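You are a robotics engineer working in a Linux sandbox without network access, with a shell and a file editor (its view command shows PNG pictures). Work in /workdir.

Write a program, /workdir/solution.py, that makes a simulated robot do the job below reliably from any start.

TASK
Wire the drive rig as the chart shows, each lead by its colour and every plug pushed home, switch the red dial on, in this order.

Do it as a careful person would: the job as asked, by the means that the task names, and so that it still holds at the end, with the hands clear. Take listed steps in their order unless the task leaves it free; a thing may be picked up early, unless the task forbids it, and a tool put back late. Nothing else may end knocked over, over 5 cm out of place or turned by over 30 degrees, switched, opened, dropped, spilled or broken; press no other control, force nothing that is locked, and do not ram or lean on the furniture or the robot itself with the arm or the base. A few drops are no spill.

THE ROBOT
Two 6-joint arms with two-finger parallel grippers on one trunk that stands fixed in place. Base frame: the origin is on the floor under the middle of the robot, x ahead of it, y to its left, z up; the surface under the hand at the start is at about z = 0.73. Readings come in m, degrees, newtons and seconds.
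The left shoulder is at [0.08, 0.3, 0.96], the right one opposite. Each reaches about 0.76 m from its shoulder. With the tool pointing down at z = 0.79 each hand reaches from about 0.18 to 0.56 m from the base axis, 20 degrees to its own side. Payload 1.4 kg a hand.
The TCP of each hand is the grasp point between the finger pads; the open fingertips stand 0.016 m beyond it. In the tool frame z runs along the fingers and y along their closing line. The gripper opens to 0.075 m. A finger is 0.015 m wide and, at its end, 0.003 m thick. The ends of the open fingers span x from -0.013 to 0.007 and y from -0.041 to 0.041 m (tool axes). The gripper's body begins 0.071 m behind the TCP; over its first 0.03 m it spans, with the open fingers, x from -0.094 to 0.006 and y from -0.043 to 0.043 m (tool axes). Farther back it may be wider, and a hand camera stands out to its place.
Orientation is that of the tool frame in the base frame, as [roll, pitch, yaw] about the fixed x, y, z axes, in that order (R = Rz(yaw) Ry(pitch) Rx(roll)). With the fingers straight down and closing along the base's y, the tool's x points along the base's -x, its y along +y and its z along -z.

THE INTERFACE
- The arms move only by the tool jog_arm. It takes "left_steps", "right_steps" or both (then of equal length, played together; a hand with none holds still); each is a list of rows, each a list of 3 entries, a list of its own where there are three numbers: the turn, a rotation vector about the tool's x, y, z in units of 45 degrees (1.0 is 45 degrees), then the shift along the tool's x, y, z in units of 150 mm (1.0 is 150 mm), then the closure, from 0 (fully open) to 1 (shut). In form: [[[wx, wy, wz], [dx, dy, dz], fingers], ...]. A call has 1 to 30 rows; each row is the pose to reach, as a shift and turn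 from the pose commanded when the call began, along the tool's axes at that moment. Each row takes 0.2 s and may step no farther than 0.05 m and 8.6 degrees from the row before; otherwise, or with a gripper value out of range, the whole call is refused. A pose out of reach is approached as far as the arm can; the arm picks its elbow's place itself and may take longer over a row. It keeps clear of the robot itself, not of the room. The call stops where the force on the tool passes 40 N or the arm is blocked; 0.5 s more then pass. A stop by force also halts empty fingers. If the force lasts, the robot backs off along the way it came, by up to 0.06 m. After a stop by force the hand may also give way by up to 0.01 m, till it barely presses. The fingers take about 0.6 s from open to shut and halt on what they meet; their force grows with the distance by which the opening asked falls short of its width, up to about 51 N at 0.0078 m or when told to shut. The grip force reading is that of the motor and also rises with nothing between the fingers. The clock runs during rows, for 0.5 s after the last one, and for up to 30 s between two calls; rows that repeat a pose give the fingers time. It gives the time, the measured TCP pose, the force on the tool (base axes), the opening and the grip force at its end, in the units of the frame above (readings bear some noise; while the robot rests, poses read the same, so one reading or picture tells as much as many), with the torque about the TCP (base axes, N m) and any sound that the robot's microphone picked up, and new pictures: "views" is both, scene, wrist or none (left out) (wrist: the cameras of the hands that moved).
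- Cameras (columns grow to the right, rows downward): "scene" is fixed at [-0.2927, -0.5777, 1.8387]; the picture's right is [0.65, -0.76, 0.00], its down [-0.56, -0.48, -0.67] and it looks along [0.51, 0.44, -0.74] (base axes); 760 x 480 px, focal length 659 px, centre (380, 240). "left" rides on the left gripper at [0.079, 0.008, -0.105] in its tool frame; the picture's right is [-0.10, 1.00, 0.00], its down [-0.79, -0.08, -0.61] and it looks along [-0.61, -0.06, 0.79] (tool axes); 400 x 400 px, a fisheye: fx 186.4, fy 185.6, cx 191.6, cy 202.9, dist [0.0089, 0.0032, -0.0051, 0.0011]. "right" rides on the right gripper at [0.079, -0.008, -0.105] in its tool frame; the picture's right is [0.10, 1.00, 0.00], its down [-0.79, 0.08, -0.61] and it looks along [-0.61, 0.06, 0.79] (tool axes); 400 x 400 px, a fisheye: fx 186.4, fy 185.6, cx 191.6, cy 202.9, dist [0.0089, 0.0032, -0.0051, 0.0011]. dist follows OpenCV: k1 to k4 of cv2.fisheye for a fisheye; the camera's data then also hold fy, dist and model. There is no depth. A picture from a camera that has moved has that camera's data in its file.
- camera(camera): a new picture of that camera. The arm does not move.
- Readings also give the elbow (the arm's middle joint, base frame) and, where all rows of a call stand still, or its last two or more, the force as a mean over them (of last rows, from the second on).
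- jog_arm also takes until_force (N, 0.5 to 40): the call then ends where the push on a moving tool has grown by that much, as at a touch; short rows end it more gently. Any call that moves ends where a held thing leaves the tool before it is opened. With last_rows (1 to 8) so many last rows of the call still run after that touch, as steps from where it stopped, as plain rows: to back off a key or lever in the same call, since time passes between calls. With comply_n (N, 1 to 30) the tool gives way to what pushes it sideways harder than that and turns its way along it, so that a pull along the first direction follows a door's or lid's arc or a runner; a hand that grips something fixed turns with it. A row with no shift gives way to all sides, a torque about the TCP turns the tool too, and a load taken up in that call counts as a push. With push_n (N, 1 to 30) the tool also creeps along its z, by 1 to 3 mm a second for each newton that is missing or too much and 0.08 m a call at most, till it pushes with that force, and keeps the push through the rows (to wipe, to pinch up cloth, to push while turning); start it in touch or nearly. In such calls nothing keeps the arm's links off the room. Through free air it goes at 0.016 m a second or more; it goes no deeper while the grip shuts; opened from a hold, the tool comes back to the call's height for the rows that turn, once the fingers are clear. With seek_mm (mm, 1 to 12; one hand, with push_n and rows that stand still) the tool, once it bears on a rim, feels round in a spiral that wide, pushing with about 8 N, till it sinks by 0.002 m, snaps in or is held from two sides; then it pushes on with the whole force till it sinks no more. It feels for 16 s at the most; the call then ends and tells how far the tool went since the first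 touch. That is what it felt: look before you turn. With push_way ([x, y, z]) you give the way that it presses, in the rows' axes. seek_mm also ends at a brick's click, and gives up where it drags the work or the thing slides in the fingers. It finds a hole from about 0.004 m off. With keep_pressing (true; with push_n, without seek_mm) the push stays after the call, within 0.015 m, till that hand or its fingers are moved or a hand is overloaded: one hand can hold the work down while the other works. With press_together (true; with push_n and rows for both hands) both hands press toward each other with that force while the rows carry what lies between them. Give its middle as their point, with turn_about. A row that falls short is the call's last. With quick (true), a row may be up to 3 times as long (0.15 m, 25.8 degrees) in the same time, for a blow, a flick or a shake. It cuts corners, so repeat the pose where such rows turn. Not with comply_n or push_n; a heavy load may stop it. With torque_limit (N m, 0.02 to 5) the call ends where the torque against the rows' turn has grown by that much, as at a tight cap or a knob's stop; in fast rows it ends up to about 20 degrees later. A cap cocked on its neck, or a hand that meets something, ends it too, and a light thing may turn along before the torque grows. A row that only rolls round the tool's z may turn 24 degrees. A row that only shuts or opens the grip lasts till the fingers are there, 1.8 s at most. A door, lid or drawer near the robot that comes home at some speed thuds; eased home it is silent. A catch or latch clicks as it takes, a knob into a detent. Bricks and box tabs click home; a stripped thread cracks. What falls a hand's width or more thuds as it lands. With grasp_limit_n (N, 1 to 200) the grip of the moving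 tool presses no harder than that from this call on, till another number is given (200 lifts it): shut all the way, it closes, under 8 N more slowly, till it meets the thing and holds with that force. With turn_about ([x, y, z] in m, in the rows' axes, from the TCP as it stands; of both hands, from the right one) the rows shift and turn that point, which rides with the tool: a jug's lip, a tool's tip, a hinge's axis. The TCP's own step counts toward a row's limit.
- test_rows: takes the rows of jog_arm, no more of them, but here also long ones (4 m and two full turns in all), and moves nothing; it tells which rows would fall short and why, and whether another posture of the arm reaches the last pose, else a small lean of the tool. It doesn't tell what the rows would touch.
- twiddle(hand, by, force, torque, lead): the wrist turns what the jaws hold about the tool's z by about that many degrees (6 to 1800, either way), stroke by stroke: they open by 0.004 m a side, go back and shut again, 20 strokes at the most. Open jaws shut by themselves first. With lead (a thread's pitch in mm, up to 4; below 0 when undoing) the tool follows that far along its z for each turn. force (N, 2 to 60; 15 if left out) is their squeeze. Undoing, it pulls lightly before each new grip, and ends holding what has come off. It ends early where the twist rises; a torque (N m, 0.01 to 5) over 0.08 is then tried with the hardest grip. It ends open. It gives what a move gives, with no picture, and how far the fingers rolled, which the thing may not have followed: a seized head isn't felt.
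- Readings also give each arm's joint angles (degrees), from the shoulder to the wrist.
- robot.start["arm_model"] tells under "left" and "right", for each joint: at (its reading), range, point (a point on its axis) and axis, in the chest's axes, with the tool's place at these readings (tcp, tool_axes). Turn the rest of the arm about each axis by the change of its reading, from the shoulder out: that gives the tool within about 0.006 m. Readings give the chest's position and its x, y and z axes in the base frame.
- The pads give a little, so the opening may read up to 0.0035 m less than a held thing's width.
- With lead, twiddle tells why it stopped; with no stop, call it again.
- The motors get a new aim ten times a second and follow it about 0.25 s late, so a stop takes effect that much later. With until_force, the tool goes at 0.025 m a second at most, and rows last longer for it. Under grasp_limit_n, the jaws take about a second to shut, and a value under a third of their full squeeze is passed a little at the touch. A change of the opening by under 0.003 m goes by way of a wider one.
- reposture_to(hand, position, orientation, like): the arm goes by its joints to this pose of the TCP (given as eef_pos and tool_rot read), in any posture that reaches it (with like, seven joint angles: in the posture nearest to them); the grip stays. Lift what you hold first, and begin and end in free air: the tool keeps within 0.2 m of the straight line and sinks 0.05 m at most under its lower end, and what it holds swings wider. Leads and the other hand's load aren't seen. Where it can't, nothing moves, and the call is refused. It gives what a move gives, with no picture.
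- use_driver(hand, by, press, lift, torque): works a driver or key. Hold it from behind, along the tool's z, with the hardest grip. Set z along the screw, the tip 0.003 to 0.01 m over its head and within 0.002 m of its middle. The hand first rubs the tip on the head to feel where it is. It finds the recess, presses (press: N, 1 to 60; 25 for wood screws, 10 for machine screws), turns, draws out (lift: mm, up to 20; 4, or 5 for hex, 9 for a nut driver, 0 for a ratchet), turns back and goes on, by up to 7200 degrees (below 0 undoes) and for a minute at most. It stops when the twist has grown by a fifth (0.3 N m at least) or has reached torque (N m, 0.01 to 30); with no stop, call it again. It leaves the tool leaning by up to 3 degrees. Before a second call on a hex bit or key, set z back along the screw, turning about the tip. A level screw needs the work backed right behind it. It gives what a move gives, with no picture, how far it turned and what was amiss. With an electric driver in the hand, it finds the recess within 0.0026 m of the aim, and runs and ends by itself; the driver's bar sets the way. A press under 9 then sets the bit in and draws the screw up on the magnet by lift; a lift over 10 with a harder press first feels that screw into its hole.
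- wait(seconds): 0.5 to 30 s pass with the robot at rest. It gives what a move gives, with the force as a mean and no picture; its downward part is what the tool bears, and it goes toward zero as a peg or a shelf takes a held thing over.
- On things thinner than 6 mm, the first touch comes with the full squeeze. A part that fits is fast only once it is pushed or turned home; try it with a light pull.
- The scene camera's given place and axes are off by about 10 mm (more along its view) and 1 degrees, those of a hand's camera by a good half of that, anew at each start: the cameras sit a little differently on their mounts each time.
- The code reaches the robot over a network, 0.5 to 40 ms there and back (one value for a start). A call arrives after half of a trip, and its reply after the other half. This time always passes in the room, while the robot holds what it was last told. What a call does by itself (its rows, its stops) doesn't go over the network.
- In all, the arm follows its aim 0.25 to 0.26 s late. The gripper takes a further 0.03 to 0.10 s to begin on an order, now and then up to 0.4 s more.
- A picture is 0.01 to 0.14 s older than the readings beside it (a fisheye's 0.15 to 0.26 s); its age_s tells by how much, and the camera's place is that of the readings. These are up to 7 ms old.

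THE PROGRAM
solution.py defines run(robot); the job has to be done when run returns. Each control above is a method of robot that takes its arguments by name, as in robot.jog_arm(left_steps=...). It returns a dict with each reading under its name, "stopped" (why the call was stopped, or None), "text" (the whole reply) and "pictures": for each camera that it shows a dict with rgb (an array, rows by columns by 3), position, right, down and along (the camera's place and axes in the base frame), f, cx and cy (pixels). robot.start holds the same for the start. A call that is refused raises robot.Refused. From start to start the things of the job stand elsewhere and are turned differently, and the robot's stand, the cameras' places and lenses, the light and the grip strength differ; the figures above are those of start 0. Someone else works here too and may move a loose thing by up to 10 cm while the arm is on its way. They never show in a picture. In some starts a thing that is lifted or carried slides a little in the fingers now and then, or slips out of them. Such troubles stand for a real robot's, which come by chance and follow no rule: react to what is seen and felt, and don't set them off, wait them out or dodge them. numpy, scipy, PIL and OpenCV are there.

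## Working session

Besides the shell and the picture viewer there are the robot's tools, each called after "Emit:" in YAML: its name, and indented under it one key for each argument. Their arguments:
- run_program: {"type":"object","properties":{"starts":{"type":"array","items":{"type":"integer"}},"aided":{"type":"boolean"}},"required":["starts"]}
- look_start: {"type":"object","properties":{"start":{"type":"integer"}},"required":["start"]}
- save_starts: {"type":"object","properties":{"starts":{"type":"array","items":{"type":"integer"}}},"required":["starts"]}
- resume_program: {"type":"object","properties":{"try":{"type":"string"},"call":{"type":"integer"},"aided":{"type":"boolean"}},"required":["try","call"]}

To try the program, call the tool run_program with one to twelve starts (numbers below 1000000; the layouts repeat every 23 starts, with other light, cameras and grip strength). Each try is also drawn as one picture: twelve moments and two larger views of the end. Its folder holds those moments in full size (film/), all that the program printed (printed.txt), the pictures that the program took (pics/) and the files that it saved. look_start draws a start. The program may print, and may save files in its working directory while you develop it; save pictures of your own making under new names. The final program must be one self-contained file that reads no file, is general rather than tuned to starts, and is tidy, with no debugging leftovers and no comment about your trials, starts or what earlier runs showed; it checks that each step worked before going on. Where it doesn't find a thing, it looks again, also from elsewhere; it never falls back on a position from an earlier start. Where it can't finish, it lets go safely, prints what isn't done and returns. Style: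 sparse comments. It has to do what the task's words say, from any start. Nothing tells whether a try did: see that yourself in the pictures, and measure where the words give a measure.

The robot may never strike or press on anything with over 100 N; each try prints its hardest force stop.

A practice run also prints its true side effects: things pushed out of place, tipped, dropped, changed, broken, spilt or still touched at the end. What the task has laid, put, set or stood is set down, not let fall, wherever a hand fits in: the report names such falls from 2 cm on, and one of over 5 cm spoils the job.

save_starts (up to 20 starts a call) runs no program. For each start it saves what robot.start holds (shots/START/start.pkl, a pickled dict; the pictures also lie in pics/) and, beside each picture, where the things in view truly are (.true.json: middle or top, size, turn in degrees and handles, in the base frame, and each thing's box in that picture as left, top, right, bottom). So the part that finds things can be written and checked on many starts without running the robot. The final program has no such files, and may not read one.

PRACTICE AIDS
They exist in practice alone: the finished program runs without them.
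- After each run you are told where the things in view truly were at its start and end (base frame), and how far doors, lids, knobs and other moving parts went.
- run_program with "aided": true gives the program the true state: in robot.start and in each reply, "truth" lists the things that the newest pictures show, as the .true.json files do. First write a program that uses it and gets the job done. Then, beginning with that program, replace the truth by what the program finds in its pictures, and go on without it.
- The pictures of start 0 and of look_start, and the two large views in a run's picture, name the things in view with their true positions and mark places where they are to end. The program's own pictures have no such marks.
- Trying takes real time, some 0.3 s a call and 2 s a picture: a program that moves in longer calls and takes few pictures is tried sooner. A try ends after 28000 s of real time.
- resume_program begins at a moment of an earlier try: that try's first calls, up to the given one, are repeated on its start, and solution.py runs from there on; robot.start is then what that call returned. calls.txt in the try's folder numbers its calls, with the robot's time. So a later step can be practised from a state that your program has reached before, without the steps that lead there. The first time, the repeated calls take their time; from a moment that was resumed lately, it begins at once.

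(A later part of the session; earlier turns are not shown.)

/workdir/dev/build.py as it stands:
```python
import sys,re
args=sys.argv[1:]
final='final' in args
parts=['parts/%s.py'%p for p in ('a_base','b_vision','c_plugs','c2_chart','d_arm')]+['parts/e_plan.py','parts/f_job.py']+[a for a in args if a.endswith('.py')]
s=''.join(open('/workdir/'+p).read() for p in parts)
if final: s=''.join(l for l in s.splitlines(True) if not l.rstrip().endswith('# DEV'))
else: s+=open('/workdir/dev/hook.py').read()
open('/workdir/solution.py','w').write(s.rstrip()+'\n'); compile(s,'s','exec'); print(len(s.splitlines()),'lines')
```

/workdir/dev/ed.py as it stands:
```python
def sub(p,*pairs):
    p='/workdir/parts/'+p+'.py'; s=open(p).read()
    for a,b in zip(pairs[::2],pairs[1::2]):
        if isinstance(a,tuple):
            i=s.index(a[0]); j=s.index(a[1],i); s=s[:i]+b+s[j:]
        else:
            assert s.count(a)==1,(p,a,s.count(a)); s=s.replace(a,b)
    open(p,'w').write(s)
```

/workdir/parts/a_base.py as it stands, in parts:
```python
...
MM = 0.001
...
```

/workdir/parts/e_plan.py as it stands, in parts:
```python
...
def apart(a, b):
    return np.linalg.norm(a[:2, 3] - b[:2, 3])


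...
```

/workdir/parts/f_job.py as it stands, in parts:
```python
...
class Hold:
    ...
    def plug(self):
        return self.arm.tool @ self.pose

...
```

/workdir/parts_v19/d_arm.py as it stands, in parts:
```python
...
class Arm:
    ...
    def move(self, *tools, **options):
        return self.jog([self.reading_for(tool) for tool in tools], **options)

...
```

View /workdir/v/a.png

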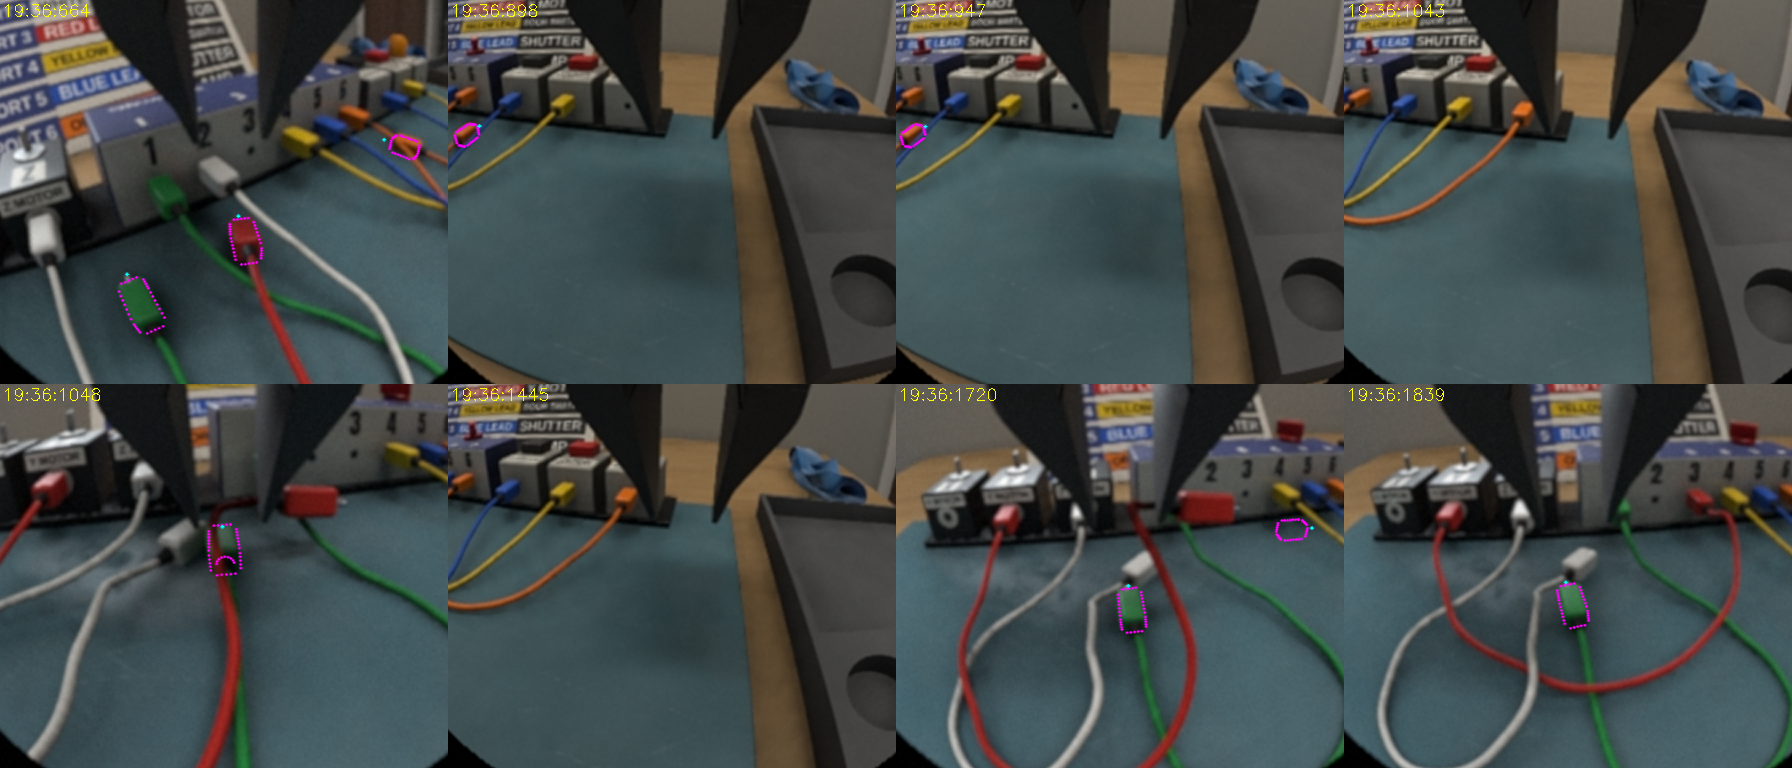

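```bash
cd /workdir/dev; cat > e6.py <<'E'
from ed import sub
sub('e_plan','self.plugged, self.unsure, self.snags = {}, {}, []','self.plugged, self.unsure = {}, {}\n        self.snags, self.drag_grips = [], []',
'in self.mat.snags + [plug.pose]])','in self.mat.snags + self.mat.drag_grips + [plug.pose]])',
'''            cost = 60 * back + 3 * skew + 2 * by_cord + 2 * sum(apart(grip, snag) < 6 * MM for snag in self.mat.snags)
''','''            tried = sum(apart(grip, earlier) < 6 * MM for earlier in self.mat.snags + self.mat.drag_grips)
            cost = 60 * back + 3 * skew + 2 * by_cord + 2 * tried
''')
sub('f_job','self.mat.snags.append(move.grip)','self.mat.drag_grips.append(move.grip)')
E
python e6.py; cd ..; python dev/build.py dev/x4.py
```

```text
1741 lines
```

Emit:
run_program:
  starts: [27,36,44,52,47,55,62]
  aided: true

```text
start 27: the program ran to its end; ended at 737 s after 555 calls; force stops 0; side effects: none; picture: runs/020_start27/film.png
truly, at the start (base frame, m): green lead middle [0.295, 0.064, 0.741]; green plug middle [0.403, 0.095, 0.745], turned 90.0 degrees; green plug middle [0.403, 0.031, 0.745], turned 90.0 degrees; red lead middle [0.295, 0.332, 0.741]; red plug middle [0.404, 0.363, 0.745], turned 90.0 degrees; red plug middle [0.404, 0.299, 0.745], turned 90.0 degrees; white lead middle [0.294, -0.204, 0.741]; white plug middle [0.403, -0.173, 0.745], turned 90.0 degrees; white plug middle [0.402, -0.237, 0.745], turned 90.0 degrees; blue lead middle [0.294, -0.339, 0.741]; blue plug middle [0.402, -0.307, 0.745], turned 90.0 degrees; blue plug middle [0.402, -0.371, 0.745], turned 90.0 degrees; yellow lead middle [0.295, 0.198, 0.741]; yellow plug middle [0.403, 0.229, 0.745], turned 90.0 degrees; yellow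 plug middle [0.403, 0.165, 0.745], turned 90.0 degrees; orange lead middle [0.294, -0.07, 0.741]
truly, at the end (base frame, m): green lead middle [0.354, 0.172, 0.755]; green plug middle [0.45, 0.291, 0.772], turned 90.0 degrees; green plug middle [0.449, 0.086, 0.771], turned 90.0 degrees; red lead middle [0.352, 0.131, 0.756]; red plug middle [0.45, 0.226, 0.771], turned 90.0 degrees; red plug middle [0.449, 0.015, 0.772], turned 89.0 degrees; white lead middle [0.343, 0.115, 0.752]; white plug middle [0.45, 0.161, 0.771], turned 90.0 degrees; white plug middle [0.449, 0.05, 0.771], turned 90.0 degrees; blue lead middle [0.343, -0.123, 0.753]; blue plug middle [0.449, -0.058, 0.771], turned 90.0 degrees; blue plug middle [0.448, -0.169, 0.771], turned 90.0 degrees; yellow lead middle [0.35, -0.129, 0.752]; yellow plug middle [0.449, -0.022, 0.771], turned 92.0 degrees; yellow plug middle [0.449, -0.233, 0.771], turned 89.0 degrees; orange lead middle [0.35, -0.195, 0.753]
All leads are plugged in and the dial is on.
calls 556 real 857 cpu 73

start 36: the program ran to its end; ended at 729 s after 545 calls; force stops 0; side effects: none; picture: runs/020_start36/film.png
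truly, at the start (base frame, m): green lead middle [0.303, 0.114, 0.741]; green plug middle [0.411, 0.147, 0.745], turned 90.0 degrees; green plug middle [0.411, 0.083, 0.745], turned 90.0 degrees; red lead middle [0.301, 0.382, 0.741]; red plug middle [0.409, 0.415, 0.745], turned 90.0 degrees; red plug middle [0.409, 0.351, 0.745], turned 90.0 degrees; white lead middle [0.304, -0.154, 0.741]; white plug middle [0.413, -0.121, 0.745], turned 90.0 degrees; white plug middle [0.413, -0.185, 0.745], turned 90.0 degrees; blue lead middle [0.305, -0.288, 0.741]; blue plug middle [0.413, -0.255, 0.745], turned 90.0 degrees; blue plug middle [0.414, -0.319, 0.745], turned 90.0 degrees; yellow lead middle [0.302, 0.248, 0.741]; yellow plug middle [0.41, 0.281, 0.745], turned 90.0 degrees; yellow plug middle [0.41, 0.217, 0.745], turned 90.0 degrees; orange lead middle [0.303, -0.02, 0.741]
truly, at the end (base frame, m): green lead middle [0.361, 0.224, 0.754]; green plug middle [0.456, 0.343, 0.772], turned 91.0 degrees; green plug middle [0.457, 0.138, 0.771], turned 91.0 degrees; red lead middle [0.358, 0.179, 0.755]; red plug middle [0.456, 0.278, 0.771], turned 91.0 degrees; red plug middle [0.457, 0.067, 0.771], turned 89.0 degrees; white lead middle [0.35, 0.163, 0.752]; white plug middle [0.456, 0.213, 0.771], turned 91.0 degrees; white plug middle [0.457, 0.102, 0.771], turned 90.0 degrees; blue lead middle [0.352, -0.072, 0.753]; blue plug middle [0.458, -0.006, 0.771], turned 91.0 degrees; blue plug middle [0.458, -0.117, 0.771], turned 90.0 degrees; yellow lead middle [0.36, -0.079, 0.752]; yellow plug middle [0.458, 0.03, 0.771], turned 91.0 degrees; yellow plug middle [0.459, -0.181, 0.771], turned 89.0 degrees; orange lead middle [0.359, -0.142, 0.755]
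All leads are plugged in and the dial is on.
calls 546 real 899 cpu 69

start 44: the program ran to its end; ended at 737 s after 566 calls; force stops 0; side effects: none; picture: runs/020_start44/film.png
truly, at the start (base frame, m): green lead middle [0.31, 0.008, 0.741]; green plug middle [0.418, 0.039, 0.745], turned 89.0 degrees; green plug middle [0.418, -0.025, 0.745], turned 89.0 degrees; red lead middle [0.313, 0.276, 0.741]; red plug middle [0.421, 0.307, 0.745], turned 89.0 degrees; red plug middle [0.421, 0.243, 0.745], turned 89.0 degrees; white lead middle [0.306, -0.26, 0.741]; white plug middle [0.415, -0.229, 0.745], turned 89.0 degrees; white plug middle [0.414, -0.293, 0.745], turned 89.0 degrees; blue lead middle [0.305, -0.394, 0.741]; blue plug middle [0.414, -0.363, 0.745], turned 89.0 degrees; blue plug middle [0.413, -0.427, 0.745], turned 89.0 degrees; yellow lead middle [0.311, 0.142, 0.741]; yellow plug middle [0.42, 0.173, 0.745], turned 89.0 degrees; yellow plug middle [0.419, 0.109, 0.745], turned 89.0 degrees; orange lead middle [0.308, -0.126, 0.741]
truly, at the end (base frame, m): green lead middle [0.37, 0.116, 0.754]; green plug middle [0.467, 0.234, 0.771], turned 89.0 degrees; green plug middle [0.464, 0.029, 0.771], turned 90.0 degrees; red lead middle [0.367, 0.073, 0.756]; red plug middle [0.466, 0.169, 0.771], turned 90.0 degrees; red plug middle [0.464, -0.043, 0.771], turned 88.0 degrees; white lead middle [0.359, 0.056, 0.752]; white plug middle [0.465, 0.104, 0.771], turned 90.0 degrees; white plug middle [0.464, -0.007, 0.771], turned 89.0 degrees; blue lead middle [0.356, -0.182, 0.753]; blue plug middle [0.463, -0.115, 0.771], turned 90.0 degrees; blue plug middle [0.461, -0.226, 0.771], turned 89.0 degrees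; yellow lead middle [0.363, -0.189, 0.753]; yellow plug middle [0.463, -0.079, 0.771], turned 90.0 degrees; yellow plug middle [0.461, -0.291, 0.771], turned 88.0 degrees; orange lead middle [0.364, -0.24, 0.755]
All leads are plugged in and the dial is on.
calls 567 real 872 cpu 73

start 52: the program ran to its end; ended at 1046 s after 783 calls; force stops 1, the hardest at 40 N; side effects: none; picture: runs/020_start52/film.png
truly, at the start (base frame, m): green lead middle [0.316, -0.083, 0.741]; green plug middle [0.425, -0.051, 0.745], turned 90.0 degrees; green plug middle [0.425, -0.115, 0.745], turned 90.0 degrees; red lead middle [0.316, 0.185, 0.741]; red plug middle [0.425, 0.217, 0.745], turned 90.0 degrees; red plug middle [0.425, 0.153, 0.745], turned 90.0 degrees; white lead middle [0.316, -0.351, 0.741]; white plug middle [0.425, -0.319, 0.745], turned 90.0 degrees; white plug middle [0.425, -0.383, 0.745], turned 90.0 degrees; blue lead middle [0.316, -0.485, 0.741]; blue plug middle [0.425, -0.453, 0.745], turned 90.0 degrees; blue plug middle [0.425, -0.517, 0.745], turned 90.0 degrees; yellow lead middle [0.316, 0.051, 0.741]; yellow plug middle [0.425, 0.083, 0.745], turned 90.0 degrees; yellow plug middle [0.425, 0.019, 0.745], turned 90.0 degrees; orange lead middle [0.316, -0.217, 0.741]
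truly, at the end (base frame, m): green lead middle [0.474, 0.002, 0.767]; green plug middle [0.515, 0.149, 0.772], turned -93.0 degrees; green plug middle [0.502, -0.055, 0.771], turned 87.0 degrees; red lead middle [0.408, -0.003, 0.766]; red plug middle [0.507, 0.085, 0.773], turned 84.0 degrees; red plug middle [0.498, -0.127, 0.772], turned 85.0 degrees; white lead middle [0.478, -0.015, 0.765]; white plug middle [0.507, 0.019, 0.771], turned -94.0 degrees; white plug middle [0.5, -0.092, 0.771], turned 89.0 degrees; blue lead middle [0.383, -0.25, 0.754]; blue plug middle [0.493, -0.199, 0.771], turned 87.0 degrees; blue plug middle [0.486, -0.31, 0.771], turned 87.0 degrees; yellow lead middle [0.444, -0.211, 0.766]; yellow plug middle [0.496, -0.163, 0.772], turned 86.0 degrees; yellow plug middle [0.481, -0.373, 0.771], turned 80.0 degrees; orange lead middle [0.425, -0.3, 0.758]
All leads are plugged in and the dial is on.
calls 784 real 1577 cpu 98

start 47: the program ran to its end; ended at 743 s after 551 calls; force stops 0; side effects: none; picture: runs/020_start47/film.png
truly, at the start (base frame, m): green lead middle [0.312, 0.123, 0.741]; green plug middle [0.421, 0.154, 0.745], turned 89.0 degrees; green plug middle [0.42, 0.09, 0.745], turned 89.0 degrees; red lead middle [0.315, 0.391, 0.741]; red plug middle [0.424, 0.422, 0.745], turned 89.0 degrees; red plug middle [0.423, 0.358, 0.745], turned 89.0 degrees; white lead middle [0.31, -0.145, 0.741]; white plug middle [0.418, -0.114, 0.745], turned 89.0 degrees; white plug middle [0.418, -0.178, 0.745], turned 89.0 degrees; blue lead middle [0.308, -0.279, 0.741]; blue plug middle [0.417, -0.248, 0.745], turned 89.0 degrees; blue plug middle [0.416, -0.312, 0.745], turned 89.0 degrees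; yellow lead middle [0.314, 0.257, 0.741]; yellow plug middle [0.422, 0.288, 0.745], turned 89.0 degrees; yellow plug middle [0.422, 0.224, 0.745], turned 89.0 degrees; orange lead middle [0.311, -0.011, 0.741]
truly, at the end (base frame, m): green lead middle [0.373, 0.231, 0.755]; green plug middle [0.47, 0.349, 0.772], turned 90.0 degrees; green plug middle [0.467, 0.144, 0.771], turned 90.0 degrees; red lead middle [0.37, 0.189, 0.756]; red plug middle [0.469, 0.284, 0.771], turned 90.0 degrees; red plug middle [0.467, 0.073, 0.771], turned 88.0 degrees; white lead middle [0.362, 0.172, 0.752]; white plug middle [0.468, 0.219, 0.771], turned 90.0 degrees; white plug middle [0.467, 0.108, 0.771], turned 89.0 degrees; blue lead middle [0.36, -0.065, 0.753]; blue plug middle [0.466, 0.0, 0.771], turned 90.0 degrees; blue plug middle [0.465, -0.111, 0.771], turned 89.0 degrees; yellow lead middle [0.367, -0.072, 0.752]; yellow plug middle [0.466, 0.036, 0.772], turned 90.0 degrees; yellow plug middle [0.464, -0.175, 0.771], turned 88.0 degrees; orange lead middle [0.365, -0.133, 0.755]
All leads are plugged in and the dial is on.
calls 552 real 882 cpu 71

start 55: the program ran to its end; ended at 733 s after 549 calls; force stops 0; side effects: none; picture: runs/020_start55/film.png
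truly, at the start (base frame, m): green lead middle [0.318, -0.044, 0.741]; green plug middle [0.426, -0.011, 0.745], turned 90.0 degrees; green plug middle [0.427, -0.075, 0.745], turned 90.0 degrees; red lead middle [0.316, 0.224, 0.741]; red plug middle [0.424, 0.257, 0.745], turned 90.0 degrees; red plug middle [0.425, 0.193, 0.745], turned 90.0 degrees; white lead middle [0.32, -0.312, 0.741]; white plug middle [0.428, -0.279, 0.745], turned 90.0 degrees; white plug middle [0.429, -0.343, 0.745], turned 90.0 degrees; blue lead middle [0.321, -0.446, 0.741]; blue plug middle [0.429, -0.413, 0.745], turned 90.0 degrees; blue plug middle [0.43, -0.477, 0.745], turned 90.0 degrees; yellow lead middle [0.317, 0.09, 0.741]; yellow plug middle [0.425, 0.123, 0.745], turned 90.0 degrees; yellow plug middle [0.426, 0.059, 0.745], turned 90.0 degrees; orange lead middle [0.319, -0.178, 0.741]
truly, at the end (base frame, m): green lead middle [0.376, 0.065, 0.755]; green plug middle [0.471, 0.185, 0.772], turned 91.0 degrees; green plug middle [0.472, -0.02, 0.771], turned 91.0 degrees; red lead middle [0.375, 0.025, 0.757]; red plug middle [0.471, 0.12, 0.771], turned 90.0 degrees; red plug middle [0.473, -0.091, 0.771], turned 89.0 degrees; white lead middle [0.366, 0.006, 0.752]; white plug middle [0.472, 0.055, 0.771], turned 91.0 degrees; white plug middle [0.473, -0.056, 0.771], turned 90.0 degrees; blue lead middle [0.368, -0.229, 0.753]; blue plug middle [0.474, -0.164, 0.772], turned 91.0 degrees; blue plug middle [0.474, -0.275, 0.771], turned 90.0 degrees; yellow lead middle [0.375, -0.237, 0.752]; yellow plug middle [0.473, -0.128, 0.771], turned 92.0 degrees; yellow plug middle [0.475, -0.339, 0.771], turned 89.0 degrees; orange lead middle [0.375, -0.3, 0.755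]
All leads are plugged in and the dial is on.
calls 550 real 867 cpu 71

start 62: the program ran to its end; ended at 804 s after 601 calls; force stops 0; side effects: none; picture: runs/020_start62/film.png
truly, at the start (base frame, m): green lead middle [0.366, 0.017, 0.741]; green plug middle [0.475, 0.049, 0.745], turned 90.0 degrees; green plug middle [0.475, -0.015, 0.745], turned 90.0 degrees; red lead middle [0.366, 0.285, 0.741]; red plug middle [0.475, 0.317, 0.745], turned 90.0 degrees; red plug middle [0.475, 0.253, 0.745], turned 90.0 degrees; white lead middle [0.366, -0.251, 0.741]; white plug middle [0.475, -0.219, 0.745], turned 90.0 degrees; white plug middle [0.475, -0.283, 0.745], turned 90.0 degrees; blue lead middle [0.366, -0.385, 0.741]; blue plug middle [0.475, -0.353, 0.745], turned 90.0 degrees; blue plug middle [0.475, -0.417, 0.745], turned 90.0 degrees; yellow lead middle [0.366, 0.151, 0.741]; yellow plug middle [0.475, 0.183, 0.745], turned 90.0 degrees; yellow plug middle [0.475, 0.119, 0.745], turned 90.0 degrees; orange lead middle [0.366, -0.117, 0.741]
truly, at the end (base frame, m): green lead middle [0.426, 0.124, 0.758]; green plug middle [0.521, 0.245, 0.772], turned 90.0 degrees; green plug middle [0.521, 0.04, 0.772], turned 90.0 degrees; red lead middle [0.422, 0.08, 0.754]; red plug middle [0.52, 0.18, 0.771], turned 91.0 degrees; red plug middle [0.521, -0.032, 0.771], turned 88.0 degrees; white lead middle [0.415, 0.061, 0.752]; white plug middle [0.521, 0.115, 0.771], turned 90.0 degrees; white plug middle [0.521, 0.004, 0.771], turned 90.0 degrees; blue lead middle [0.415, -0.171, 0.753]; blue plug middle [0.521, -0.104, 0.771], turned 90.0 degrees; blue plug middle [0.521, -0.215, 0.771], turned 90.0 degrees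; yellow lead middle [0.423, -0.177, 0.752]; yellow plug middle [0.521, -0.068, 0.772], turned 91.0 degrees; yellow plug middle [0.521, -0.28, 0.771], turned 89.0 degrees; orange lead middle [0.421, -0.238, 0.755]
All leads are plugged in and the dial is on.
calls 602 real 963 cpu 71
```

```bash
cd /workdir; wc -l parts/*.py solution.py; cd dev; python story.py 20:52 | cut -c1-220 | head -150
```

```text
   128 parts/a_base.py
   280 parts/b_vision.py
   104 parts/c2_chart.py
   148 parts/c_plugs.py
   218 parts/d_arm.py
   266 parts/e_plan.py
   470 parts/f_job.py
  1741 solution.py
  3355 total
020_start52 sx4 28:o(-58,-97,2)>-60,-125 
  INJ 39 drop orange -40.4 -116.2 43:o(-58,-34,1)>P6 SNAP ? 63:g(-57,99,-1)>-60,199 ? 80:g(-58,37,-16)>P1 
  INJ 97 half a PORT 1 -18.5 89.9 SNAP ? 116:w(-58,-168,1)>-60,45 
  INJ 126 drop white -70.0 34.9 ? 132:w(-63,-221,-46)>-60,-20 ? 149:y(-58,170,2)>-60,126 n 167:w(-66,35,27)>Z SNAP ? 186:w(-53,-18,-33)>P2 SNAP 206:y(-59,128,-8)>-60,-40 ? 224:y(-52,231,36)>-60,115 ? 242:y(-53,-38,-45)>-
  INJ 315 drop red -42.2 260.5 319:r(-39,262,-9)>-60,220 334:r(-59,366,12)>-60,280 
  INJ 345 drop red -69.1 288.6 349:r(-58,218,-13)>P3 
  INJ 367 half b PORT 3 -17.8 18.3 out3:-32.8 SNAP ? 392:r(-57,281,61)>Y SNAP ? 413:b(-60,-303,1)>P5 SNAP ? 432:b(-73,-331,-64)>S SNAP 456:o(-23,-118,7)>L n SNAP ? 479:g(-74,142,67)>X p-8.8 <the green plug cannot be aime
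```

```bash
cd /workdir; cat parts/f_job.py
```

```text
# ---------------------------------------------------------------- the job

class Hold:
    """A plug between the fingers: its pose in the tool frame, how its tail looked there and how far it has slid."""

    def __init__(self, arm, colour, pose, view):
        self.arm, self.colour, self.slid = arm, colour, 0.0
        self.fit(view, between_pads(inverse(arm.tool) @ pose), 1)

    @property
    def plug(self):
        return self.arm.tool @ self.pose

    @property
    def stands_out(self):
        """Whether the plug can come home before the fingers meet the wall."""
        return apply(inverse(self.pose), FINGER_FRONT)[:, 0].max() < PLUG_HALF[0] - 1 * MM

    def tool_for(self, plug):
        return plug @ inverse(self.pose)

    def fit(self, view, guess, freedom):
        spread = np.r_[freedom * 0.4 * MM, 0.3 * MM, freedom * 0.3 * MM, 0.4 * DEG, freedom * DEG, 0.4 * DEG]
        plug, _ = fit_plug(view, view.coloured(self.colour), self.arm.tool @ guess, spread)
        self.pose, self.tail = inverse(self.arm.tool) @ plug, tail_face(view, plug, 0)

    def follow(self, view):
        likeness = cv2.matchTemplate(tail_face(view, self.plug, 10), self.tail, cv2.TM_CCOEFF_NORMED)[0]
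        rise = (0.2 * likeness.argmax() - 10) * MM
        if likeness.max() < 0.6:
            self.slid += 2 * MM
            self.fit(view, self.pose, 4)
        elif abs(rise) > 0.7 * MM:
            self.slid += abs(rise)
            self.fit(view, self.pose @ frame(0.5 * rise * EZ, turn(0.5 * rise / PLUG_HALF[0] * EY)), 4)
        trace("hold", self.arm.width, fmt(self.plug), "rise %.1f %.2f" % (rise / MM, likeness.max()), "SLID" * int(abs(rise) > 0.7 * MM or likeness.max() < 0.6), truth(self.colour, self.plug))  # DEV
        keep(pose=view.pose, plugs=[self.plug])  # DEV


class Job:
    def __init__(self, robot):
        self.arms = [Arm(robot, "left"), Arm(robot, "right")]
        self.working, self.mat = list(self.arms), Mat()
        self.planner = self.hold = None
        self.rig_moved, self.blind_looks, self.missing, self.dial_on = 0.0, 0, [], False
        self.random = np.random.default_rng(0)

    # ---- looking

    def calibrate(self):
        for arm in self.arms:
            shots = []
            for opening in (0.06, 0.02):
                arm.opening = opening
                arm.move(frame([0.33, arm.side * 0.17, 0.815], tool_axes(-8 * DEG)), hold=3)
                shots.append((arm.picture(), arm.width))
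            nominal = arm.mount  # DEV
            arm.mount = fit_mount(arm.mount, shots)
            trace("mount", fmt(difference(arm.mount, nominal)))  # DEV

    def find_rig(self):
        self.working = list(self.arms)
        for x, y, z, enough in ((0.37, 0.13, 0.88, 0.76), (0.4, 0.17, 0.87, 0.72), (0.35, 0.13, 0.9, 0.68),
                                (0.42, 0.24, 0.88, GOOD_MATCH)):
            views = []
            for arm in self.arms:
                arm.assume(np.eye(4))
                arm.move(frame([x, arm.side * y, z], tool_axes(20 * DEG)), hold=2)
                views.append(arm.picture())
            rig = search_rig(views)
            trace("rig", fmt(rig))  # DEV
            for arm, view in zip(self.arms, views):
                arm.assume(rig)
                arm.locate(view, map(seated, self.mat.plugged))
            if min(view.quality for view in views) > enough:
                for view in views:
                    self.mat.update(view)
                self.blind_looks = 0
                return
        raise Trouble("the drive rig is not to be seen")

    def use(self, arm):
        for other in self.working:
            if other is not arm:
                other.park()
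        self.working = [arm] if arm else []

    def look(self, arm):
        clutter = [seated(socket) for socket in self.mat.plugged] + ([self.hold.plug] if self.hold else [])
        view = arm.locate(arm.picture(), clutter)
        self.blind_looks = 0 if view.quality > GOOD_MATCH else self.blind_looks + 1
        keep(pose=view.pose, tool=arm.tool, plugged=dict(self.mat.plugged), hand=arm.name, mount=arm.mount, width=arm.width)  # DEV
        return view

    def look_from(self, arm, *path):
        self.use(arm)
        arm.opening = OPENING
        arm.move(*path, pace=0.04, hold=2)
        view = self.look(arm)
        self.mat.update(view)
        keep(pose=view.pose, plugs=[p.pose for p in self.mat.loose()])  # DEV
        return view

    def look_at(self, x, y):
        for back in (0, 0.04, 0.08, 0.12):
            spot = lying(np.clip(x - back, -0.15, -0.06), np.clip(y, -0.38, 0.38))
            hand = self.planner.hand_for(spot)
            if hand:
                return self.look_from(hand[0], shifted(grasp_pose(spot, hand[1]), HOVER * EZ))
        return None

    def search(self):
        """Looks along the mat till every loose plug is accounted for."""
        spots = grid([-0.07, -0.14], np.linspace(-0.34, 0.34, 6)) + self.random.uniform(-0.02, 0.02, 2)
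        while len(spots) and self.mat.unseen():
            last = self.mat.last_seen[self.mat.unseen()[0]]
            nearest = np.linalg.norm((spots - last) * [4, 1], axis=1).argmin()
            trace("search", self.mat.unseen(), fmt(spots[nearest]))  # DEV
            self.look_at(*spots[nearest])
            spots = np.delete(spots, nearest, 0)

    def read_chart(self):
        """The two sockets of each lead; pictures are added till the reading is beyond doubt."""
        costs, readings = 0, 0
        places = ((0.06, 0.0, 0.28), (0.03, 0.05, 0.3), (0.0, 0.1, 0.32), (-0.04, 0.03, 0.33))
        for arm, (x, y, z) in itertools.product(self.arms[::-1], places):
            tool = frame([x, arm.side * y, z], tool_axes(48 * DEG))
            if not arm.reaches(tool):
                continue
            self.use(arm)
            arm.opening = 0.005
            arm.move(tool, pace=0.04, hold=3)
            table = find_table(arm.picture())
            if table is None:
                continue
            costs, readings = costs + chart_costs(table), readings + 1
            (colours, colour_margin), (devices, device_margin) = map(assignment, costs)
            trace("chart", colours, devices, "%.2f %.2f" % (colour_margin, device_margin))  # DEV
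            if readings >= 2 and min(colour_margin, device_margin) > 0.6:
                arm.move(frame([-0.09, arm.side * 0.06, 0.14], tool_axes(25 * DEG)), pace=0.04)
                return {COLOURS[colour]: (f"PORT {row + 1}", DEVICES[device])
                        for row, (colour, device) in enumerate(zip(colours, devices))}
        raise Trouble("the chart cannot be read")

    # ---- handling plugs

    def take_hold(self, arm, grasp, opening):
        """Shuts the fingers at grasp unless something stops them on their way down; a cord gets no hard squeeze."""
        arm.opening, above = opening, shifted(grasp, 0.015 * EZ)
        if opening < OPENING:
            arm.move(above, pace=0.012, hold=2)
            arm.settle(above, 1 * MM, 3)
            arm.jog([shifted(arm.aim, -0.015 * EZ)], pace=0.005, hold=1)
        else:
            arm.move(above, grasp, pace=0.008, hold=1)
        if np.linalg.norm(difference(arm.tool, grasp)[:3]) < 9 * MM:
            arm.settle(grasp, 1.5 * MM, 2)
            arm.grip(SHUT)
            if opening < NARROW_OPENING and arm.width < SHUT + 1 * MM:
                arm.grip(1.5 * MM)

    def hover(self, arm, lean, plug, grip):
        """Looks at a plug from over the place where it is to be gripped, and gives its new sighting."""
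        self.look_from(arm, shifted(grasp_pose(grip, lean), HOVER * EZ))
        if self.blind_looks > 2:
            raise Trouble("the rig is not where it was")
        for seen in self.mat.loose(plug.colour):
            turned = abs(wrap(heading(seen.pose) - heading(plug.pose)))
            if seen.fresh and apart(seen.pose, plug.pose) < 0.015 and turned < 15 * DEG:
                trace("hover", fmt(seen.pose), truth(plug.colour, seen.pose))  # DEV
                return seen
        raise Trouble(f"the {plug.colour} plug is not where it was")

    def pick(self, arm, lean, plug):
        plug = self.hover(arm, lean, plug, plug.pose)
        arm.move(shifted(grasp_pose(plug.pose, lean), 0.022 * EZ), pace=0.02, hold=2)
        view = self.look(arm)
        spread = np.r_[1 * MM, 2 * MM, 0.3 * MM, 1 * DEG, 1 * DEG, 3 * DEG]
        pose, _ = fit_plug(view, view.coloured(plug.colour), plug.pose, spread)
        trace("near", fmt(pose), "%.2f" % _, truth(plug.colour, pose))  # DEV
        keep(pose=view.pose, plugs=[pose])  # DEV
        roomy = self.mat.clearance(plug, pose, OPENING) > 0 and not self.mat.overhung(plug, 0.019)
        trace("NARROW" * (not roomy))  # DEV
        self.mat.take(plug)
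        self.grip_plug(arm, grasp_pose(pose, lean), OPENING if roomy else NARROW_OPENING, plug.colour, pose)

    def grip_plug(self, arm, grasp, opening, colour, pose):
        self.take_hold(arm, grasp, opening)
        view = self.look(arm)
        if not 0.0125 < arm.width < 0.0155 or np.linalg.norm(difference(arm.tool, grasp)[:3]) > 6 * MM:
            trace("bad grip", arm.width, fmt(difference(arm.tool, grasp)))  # DEV
            self.mat.snags.append(pose)
            self.let_go(arm)
            raise Trouble(f"the fingers did not close well on the {colour} plug")
        self.hold = Hold(arm, colour, pose, view)
        trace("gripped", arm.width, fmt(self.hold.plug), "held", fmt(self.hold.pose), truth(colour, self.hold.plug))  # DEV
        keep(pose=view.pose, plugs=[self.hold.plug])  # DEV

    def drag(self, arm, lean, move):
        """Draws a plug along the mat to where it can be picked up."""
        self.mat.take(self.hover(arm, lean, move.plug, move.grip))
        self.take_hold(arm, grasp_pose(move.grip, lean), move.opening)
        trace("drag grip", arm.width)  # DEV
        self.mat.drag_grips.append(move.grip)
        if arm.opening + 1 * MM < arm.width < 0.02:
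            drawn_back = shifted(move.grip, min(move.place[0, 3] - move.grip[0, 3], 0) * EX)
            arm.move(*[grasp_pose(pose, lean, 7 * MM) for pose in (move.grip, drawn_back, move.place)],
                     pace=0.01, hold=1)
        self.let_go(arm)

    def carry(self, goal):
        here, lane = self.hold.plug, min(goal[0, 3], -0.07)
        path = [shifted(here, min(-0.035 - here[0, 3], 0) * EX)]
        path.append(shifted(path[0], (CARRY_HEIGHT - here[2, 3]) * EZ))
        if abs(goal[1, 3] - here[1, 3]) > 0.03:
            path += [frame([min(here[0, 3], lane), here[1, 3], CARRY_HEIGHT], here[:3, :3]),
                     frame([lane, goal[1, 3], CARRY_HEIGHT])]
        arrived = self.hold.arm.move(*map(self.hold.tool_for, path + [goal]), hold=2)
        self.check_hold()
        if not arrived:
            raise Trouble(f"the {self.hold.colour} lead is caught")

    def check_hold(self):
        arm, colour = self.hold.arm, self.hold.colour
        self.mat.last_seen[colour] = self.hold.plug[:2, 3]
        if arm.width < 0.011:
            self.let_go(arm)
            raise Trouble(f"the {colour} plug slipped out")
        self.hold.follow(self.look(arm))

    def let_go(self, arm):
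        arm.release()
        self.hold, tool = None, arm.tool
        above = frame([min(tool[0, 3], -0.07), tool[1, 3], 0.1], tool[:3, :3])
        return self.look_from(arm, shifted(tool, [-0.003, 0, 0.012]), shifted(tool, [-0.006, 0, 0.03]), above)

    def set_down(self, place):
        hold = self.hold
        self.carry(shifted(place, 0.025 * EZ))
        hold.arm.move(hold.tool_for(place), pace=0.01, hold=1)
        self.mat.sightings[hold.colour].append(Plug(hold.colour, place, 1.0, False))
        self.let_go(hold.arm)

    def put_back(self):
        """Frees the hand of its plug, close to where it is."""
        if self.hold:
            try:
                self.set_down(self.planner.place_near(self.hold.plug, self.hold.colour))
            except Trouble:
                if self.hold:
                    arm = self.hold.arm
                    arm.move(self.hold.tool_for(lying(min(self.hold.plug[0, 3], -0.05), self.hold.plug[1, 3])), pace=0.01)
                    self.let_go(arm)

    # ---- plugging in

    def line_up(self, aim, ready):
        """Corrects the command till it brings the plug to ready; gives it and what the plug still misses by."""
        hold, arm = self.hold, self.hold.arm
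        for gain in (0.9, 0.7, 0.6, 0.5, 0.5, 0.5, 0.5):
            arm.glide(aim)
            self.check_hold()
            if hold.slid > 4 * MM or self.blind_looks > 2:
                raise Trouble(f"the {hold.colour} plug cannot be aimed")
            miss = difference(ready @ PIN_TIP, hold.plug @ PIN_TIP)
            trace("  miss", fmt(miss))  # DEV
            aim = nudged(aim, gain * difference(arm.rig @ hold.tool_for(ready), arm.rig @ arm.tool))
            if np.linalg.norm(miss[1:3]) < 0.7 * MM and np.linalg.norm(miss[3:]) < 2 * DEG:
                break
        return aim, miss[:3]

    def push_home(self, socket):
        """Presses the plug in till it snaps, no harder than it takes, since the rig stands loose."""
        hold, arm, aim = self.hold, self.hold.arm, self.hold.arm.aim
        arm.heard, self.mat.unsure[socket] = "", hold.colour
        for force in PUSH_FORCES:
            arm.press(aim, force * EX, [0, SOCKET_Y[socket], SOCKET_Z])
            beyond = difference(hold.plug, seated(socket))[0]
            trace("pushed", socket, force, 2, "%.1f" % (beyond / MM), arm.heard.upper(), truth(hold.colour, seated(socket)))  # DEV
            if beyond > 3 * MM:
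                self.rig_moved += beyond
                for either in self.arms:
                    either.expect_rig_at(beyond, socket)
            home = "snap" in arm.heard
            if home:
                break
            self.check_hold()
            short = difference(seated(socket) @ PIN_TIP, hold.plug @ PIN_TIP)
            entered = short[0] < (8.5 if force < 15 else 7) * MM and np.linalg.norm(short[1:3]) < 2.5 * MM
            home = entered and short[0] < 1.2 * MM
            if not entered or beyond > 3 * MM or (force > 15 and self.rig_moved > 0.025):
                break
        if home:
            self.mat.plugged[socket] = self.mat.unsure.pop(socket)
            self.let_go(arm)
        else:
            self.draw_out(socket, shifted(aim, -0.013 * arm.rig[:3, 0]))
        return home

    def draw_out(self, socket, aim):
        """Rocks a pin that is stuck in its socket back out."""
        hold = self.hold
        for force in (3, 7, 11):
            if difference(seated(socket), hold.plug)[0] > PIN_LENGTH - 1 * MM:
                return
            hold.arm.press(aim, -force * EX, [0, SOCKET_Y[socket], SOCKET_Z])
            trace("drawn", force, fmt(hold.plug))  # DEV
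            self.check_hold()
        if difference(seated(socket), hold.plug)[0] < PIN_LENGTH - 1 * MM:
            self.let_go(hold.arm)
            raise Trouble(f"the {hold.colour} plug is stuck in {socket}")

    def insert(self, socket):
        hold, arm = self.hold, self.hold.arm
        if not hold.stands_out:
            raise Trouble(f"the {hold.colour} plug sits too deep between the fingers")
        self.carry(shifted(seated(socket), -0.026 * EX))
        ready = shifted(seated(socket), -(PIN_LENGTH + 4 * MM) * EX)
        aim = arm.reading_for(hold.tool_for(ready))
        for side, up in ((0, 0), (0, 1), (0, -1), (1, 0), (-1, 0)):
            aim, miss = self.line_up(aim, shifted(ready, np.array([0, side, up]) * MM))
            arm.jog([shifted(arm.aim, arm.rig[:3, :3] @ (miss + 8 * MM * EX))], pace=0.002)
            if self.push_home(socket):
                return
        raise Trouble(f"the {hold.colour} plug does not go into {socket}")

    def reseat(self, socket, colour):
        """Looks whether a plug sticks in a socket part way, and pushes it home if so."""
        for aside in (0.045, -0.045):
            view = self.look_at(-0.07, SOCKET_Y[socket] + aside)
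            for pose in [plug_in(view, colour, socket, out * MM) for out in (2, 7)] if view else []:
                hand = pose is not None and self.planner.hand_for(seated(socket))
                if hand:
                    pose = frame(pose[:3, 3])
                    grasp = grasp_pose(pose, hand[1], SOCKET_Z - 5 * MM)
                    self.look_from(hand[0], shifted(grasp, [-0.02, 0, 0.05]), shifted(grasp, [-0.008, 0, 0.022]))
                    self.grip_plug(hand[0], grasp, OPENING, colour, pose)
                    self.push_home(socket)
                    return
        del self.mat.unsure[socket]

    def leads_at_hand(self):
        """The unfinished leads whose loose plugs have all been seen; a vain search is repeated only when need be."""
        def at_hand():
            return [colour for colour in COLOURS if self.mat.lacking(colour) and colour not in self.mat.unseen()]

        if self.mat.unseen() != self.missing or not at_hand():
            self.search()
            self.missing = self.mat.unseen()
        if not at_hand():
            colour = self.missing[0]
            self.mat.unsure = {socket: colour for socket in self.planner.sockets[colour] if socket not in self.mat.plugged}
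            raise Trouble(f"a {colour} plug is not to be found")
        return at_hand()

    def step(self):
        move = self.planner.next_move(self.leads_at_hand())
        trace("plan", move.plug.colour, fmt(move.plug.pose), "->", move.socket or fmt(move.place[:2, 3]), "" if move.grip is None else "DRAG " + fmt(move.grip), move.plug.fresh)  # DEV
        if not move.plug.fresh:
            self.look_at(*move.plug.pose[:2, 3] + self.random.uniform(-0.015, 0.015, 2))
        elif move.grip is not None:
            self.drag(*self.planner.hand_for(move.grip, move.place), move)
        else:
            self.pick(*self.planner.hand_for(move.plug.pose, move.place), move.plug)
            if move.socket:
                self.insert(move.socket)
            else:
                self.set_down(move.place)

    def inspect(self):
        """Strikes off every socket whose plug is not seen to be home from any side."""
        doubtful = dict(self.mat.plugged)
        for aside in (0.045, -0.045, 0.0):
            for socket in sorted(doubtful, key=SOCKET_Y.get):
                view = self.look_at(-0.07, SOCKET_Y[socket] + aside) if socket in doubtful else None
                for other, colour in list(doubtful.items()) if view else []:
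                    if plug_in(view, colour, other) is not None:
                        del doubtful[other]
        for socket, colour in doubtful.items():
            trace("NOT HOME", socket)  # DEV
            self.mat.last_seen[colour] = seated(socket)[:2, 3]
            self.mat.unsure[socket] = self.mat.plugged.pop(socket)

    def wire(self, chart):
        self.planner, troubles = Planner(self.arms, self.mat, chart), []
        for _ in range(160):
            try:
                if self.blind_looks > 2:
                    self.use(None)
                    self.find_rig()
                if self.mat.unsure:
                    self.reseat(*next(iter(self.mat.unsure.items())))
                elif len(self.mat.plugged) < len(SOCKET_Y):
                    self.step()
                else:
                    self.inspect()
                    if len(self.mat.plugged) == len(SOCKET_Y):
                        return
            except Trouble as trouble:
                trace("TROUBLE", trouble)  # DEV
                self.put_back()
                troubles.append(str(trouble))
                if troubles.count(troubles[-1]) > 5:
                    raise
        raise Trouble("the wiring does not come to an end")

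    # ---- the dial

    def hand_for_dial(self, angle):
        """The arm and lean that turn the dial farthest from angle toward ON, and the angles on the way."""
        options = []
        for lean, arm in itertools.product(np.array([22, 28, 35, 42, 50]) * DEG, self.arms):
            way = itertools.takewhile(lambda a: arm.reaches(dial_grasp(a, lean)), np.linspace(angle, DIAL_ON, 13))
            options.append((arm, lean, list(way)))
        arm, lean, way = max(options, key=lambda option: len(option[2]) * (1 - 0.5 * option[1]))
        if not way:
            raise Trouble("no hand reaches the dial")
        return arm, lean, way

    def turn_dial(self, arm, path):
        arm.move(shifted(path[0], 0.006 * EZ), pace=0.008, hold=1)
        arm.settle(path[0], 1.5 * MM, 3)
        arm.grip(0, grasp_limit_n=20)
        trace("dial grip", arm.width, fmt(arm.tool))  # DEV
        if 0.007 < arm.width < 0.013:
            lag = (arm.aim - arm.read)[:3, 3]
            arm.jog([shifted(arm.reading_for(tool), lag) for tool in path], hold=2, torque_limit=0.6)
        arm.release()
        arm.move(shifted(arm.tool, 0.04 * EZ), pace=0.01)

    def switch_on(self):
        angle = -DIAL_ON
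        for attempt in range(10):
            arm, lean, way = self.hand_for_dial(angle)
            self.use(arm)
            arm.opening = OPENING
            above = shifted(dial_grasp(angle, lean), (0.035 + 0.01 * (attempt % 3)) * EZ)
            arm.move(shifted(arm.tool, max(above[2, 3] - arm.tool[2, 3], 0) * EZ), above, hold=3)
            seen = dial_angle(self.look(arm))
            if seen is None:
                angle = (-1) ** attempt * 15 * DEG
            elif abs(seen - DIAL_ON) < 7 * DEG:
                self.dial_on = True
                return
            elif abs(seen - angle) > 8 * DEG:
                angle = seen
            else:
                self.turn_dial(arm, [dial_grasp(a, lean) for a in way])
                angle = way[-1]
        raise Trouble("the dial does not come to ON")

    def finish(self):
        self.put_back()
        self.use(None)
        empty = [socket for socket in SOCKET_Y if socket not in self.mat.plugged]
        if empty:
            print("Not done: no plug is home in", ", ".join(empty))
        print("All leads are plugged in and the dial is on." if self.dial_on else "Not done: the dial is not on.")


def run(robot):
    job = Job(robot)
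    try:
        job.calibrate()
        job.find_rig()
        job.wire(job.read_chart())
        job.switch_on()
    except (Trouble, robot.Refused) as trouble:
        print("Giving up:", trouble)
    job.finish()
```

```bash
cd /workdir/dev; python story.py 20:52 | tail -1 | fold -w 200; cat story.py | head -60
```

```text
  INJ 367 half b PORT 3 -17.8 18.3 out3:-32.8 SNAP ? 392:r(-57,281,61)>Y SNAP ? 413:b(-60,-303,1)>P5 SNAP ? 432:b(-73,-331,-64)>S SNAP 456:o(-23,-118,7)>L n SNAP ? 479:g(-74,142,67)>X p-8.8 <the green
 plug cannot be aimed> 529:g(-59,289,34)>X p-8.4 p-10.3 p-12.4 p-6.3 p-5.0 p-3.5 out3:-36.3 <the green plug cannot be aimed> 590:g(-108,310,50)>X SNAP NOTHOME ? 630:r(-26,283,-29)>-110,319! [637 STOP 
40 N] w3 644:r(-78,312,-2)>Y n SNAP NOTHOME 685:w(-49,215,-54)>Z n <badgrip> 699:w(-49,210,-63)>-69,180! w20 710:w(-49,209,-63)>-62,179! w21 721:w(-46,204,-61)>Z n <the white plug sits too deep betwee
n the fingers> 739:w(-59,164,1)>Z SNAP
import sys,re,glob
d=glob.glob('/workdir/runs/%03d_start%s'%tuple((int(a) for a in sys.argv[1].split(':'))))[0]
lo,hi=(int(sys.argv[2]),int(sys.argv[3])) if len(sys.argv)>2 else (0,1e9)
o=[]
def add(s):
    if o and o[-1][0]==s: o[-1][1]+=1
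    else: o.append([s,1])
for l in open(d+'/trace.txt'):
    w=l.split()
    if len(w)<2 or not w[0].isdigit() or not lo<=int(w[0])<=hi: continue
    p=re.findall(r'\[(.*?)\]',l)
    if w[1]=='plan':
        if w[-1]!='True': add('?'); continue
        a=p[0].split(); to=l.split('-> ')[1]
        add('%s:%s(%.0f,%.0f,%.0f)>%s%s'%(w[0],w[2][0],float(a[0]),float(a[1]),float(a[5]),'%.0f,%.0f'%tuple(map(float,p[1].split())) if to[0]=='[' else 'P'+to[5] if 'PORT' in to else to[0],'!'*('DRAG' in w)))
    elif w[1]=='search': add('s')
    elif w[1]=='pushed': add('SNAP' if 'SNAP' in l else 'p%s'%re.search(r' 2 (-?\d+\.\d)',l)[1])
    elif w[1]=='drawn': add('out%s:%s'%(w[2],p[0].split()[0]))
    elif w[1]=='drag': add('w%.0f'%(float(w[3])*1e3))
    elif w[1]=='TROUBLE':
        t=' '.join(w[2:]); 
        if 'slipped' in t or t=='left': continue
        add('\n  INJ %s %s'%(w[0],re.sub(r'\[(\S+ \S+).*',r'\1',t[9:])) if 'inject' in t else '<'+('gone' if 'not where' in t and 'plug' in t else 'badgrip' if 'close well' in t else t)+'>')
    elif w[1]=='REPLY' and w[2]!='None': add('[%s STOP %s]'%(w[0],(re.findall(r'\d+ N',l) or [l[20:90]])[0]))
    elif w[1]=='NOT': add('NOTHOME')
    elif w[1]=='NARROW': add('n')
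print(d[-11:],' '.join(s+('x%d'%n)*(n>1) for s,n in o))
```

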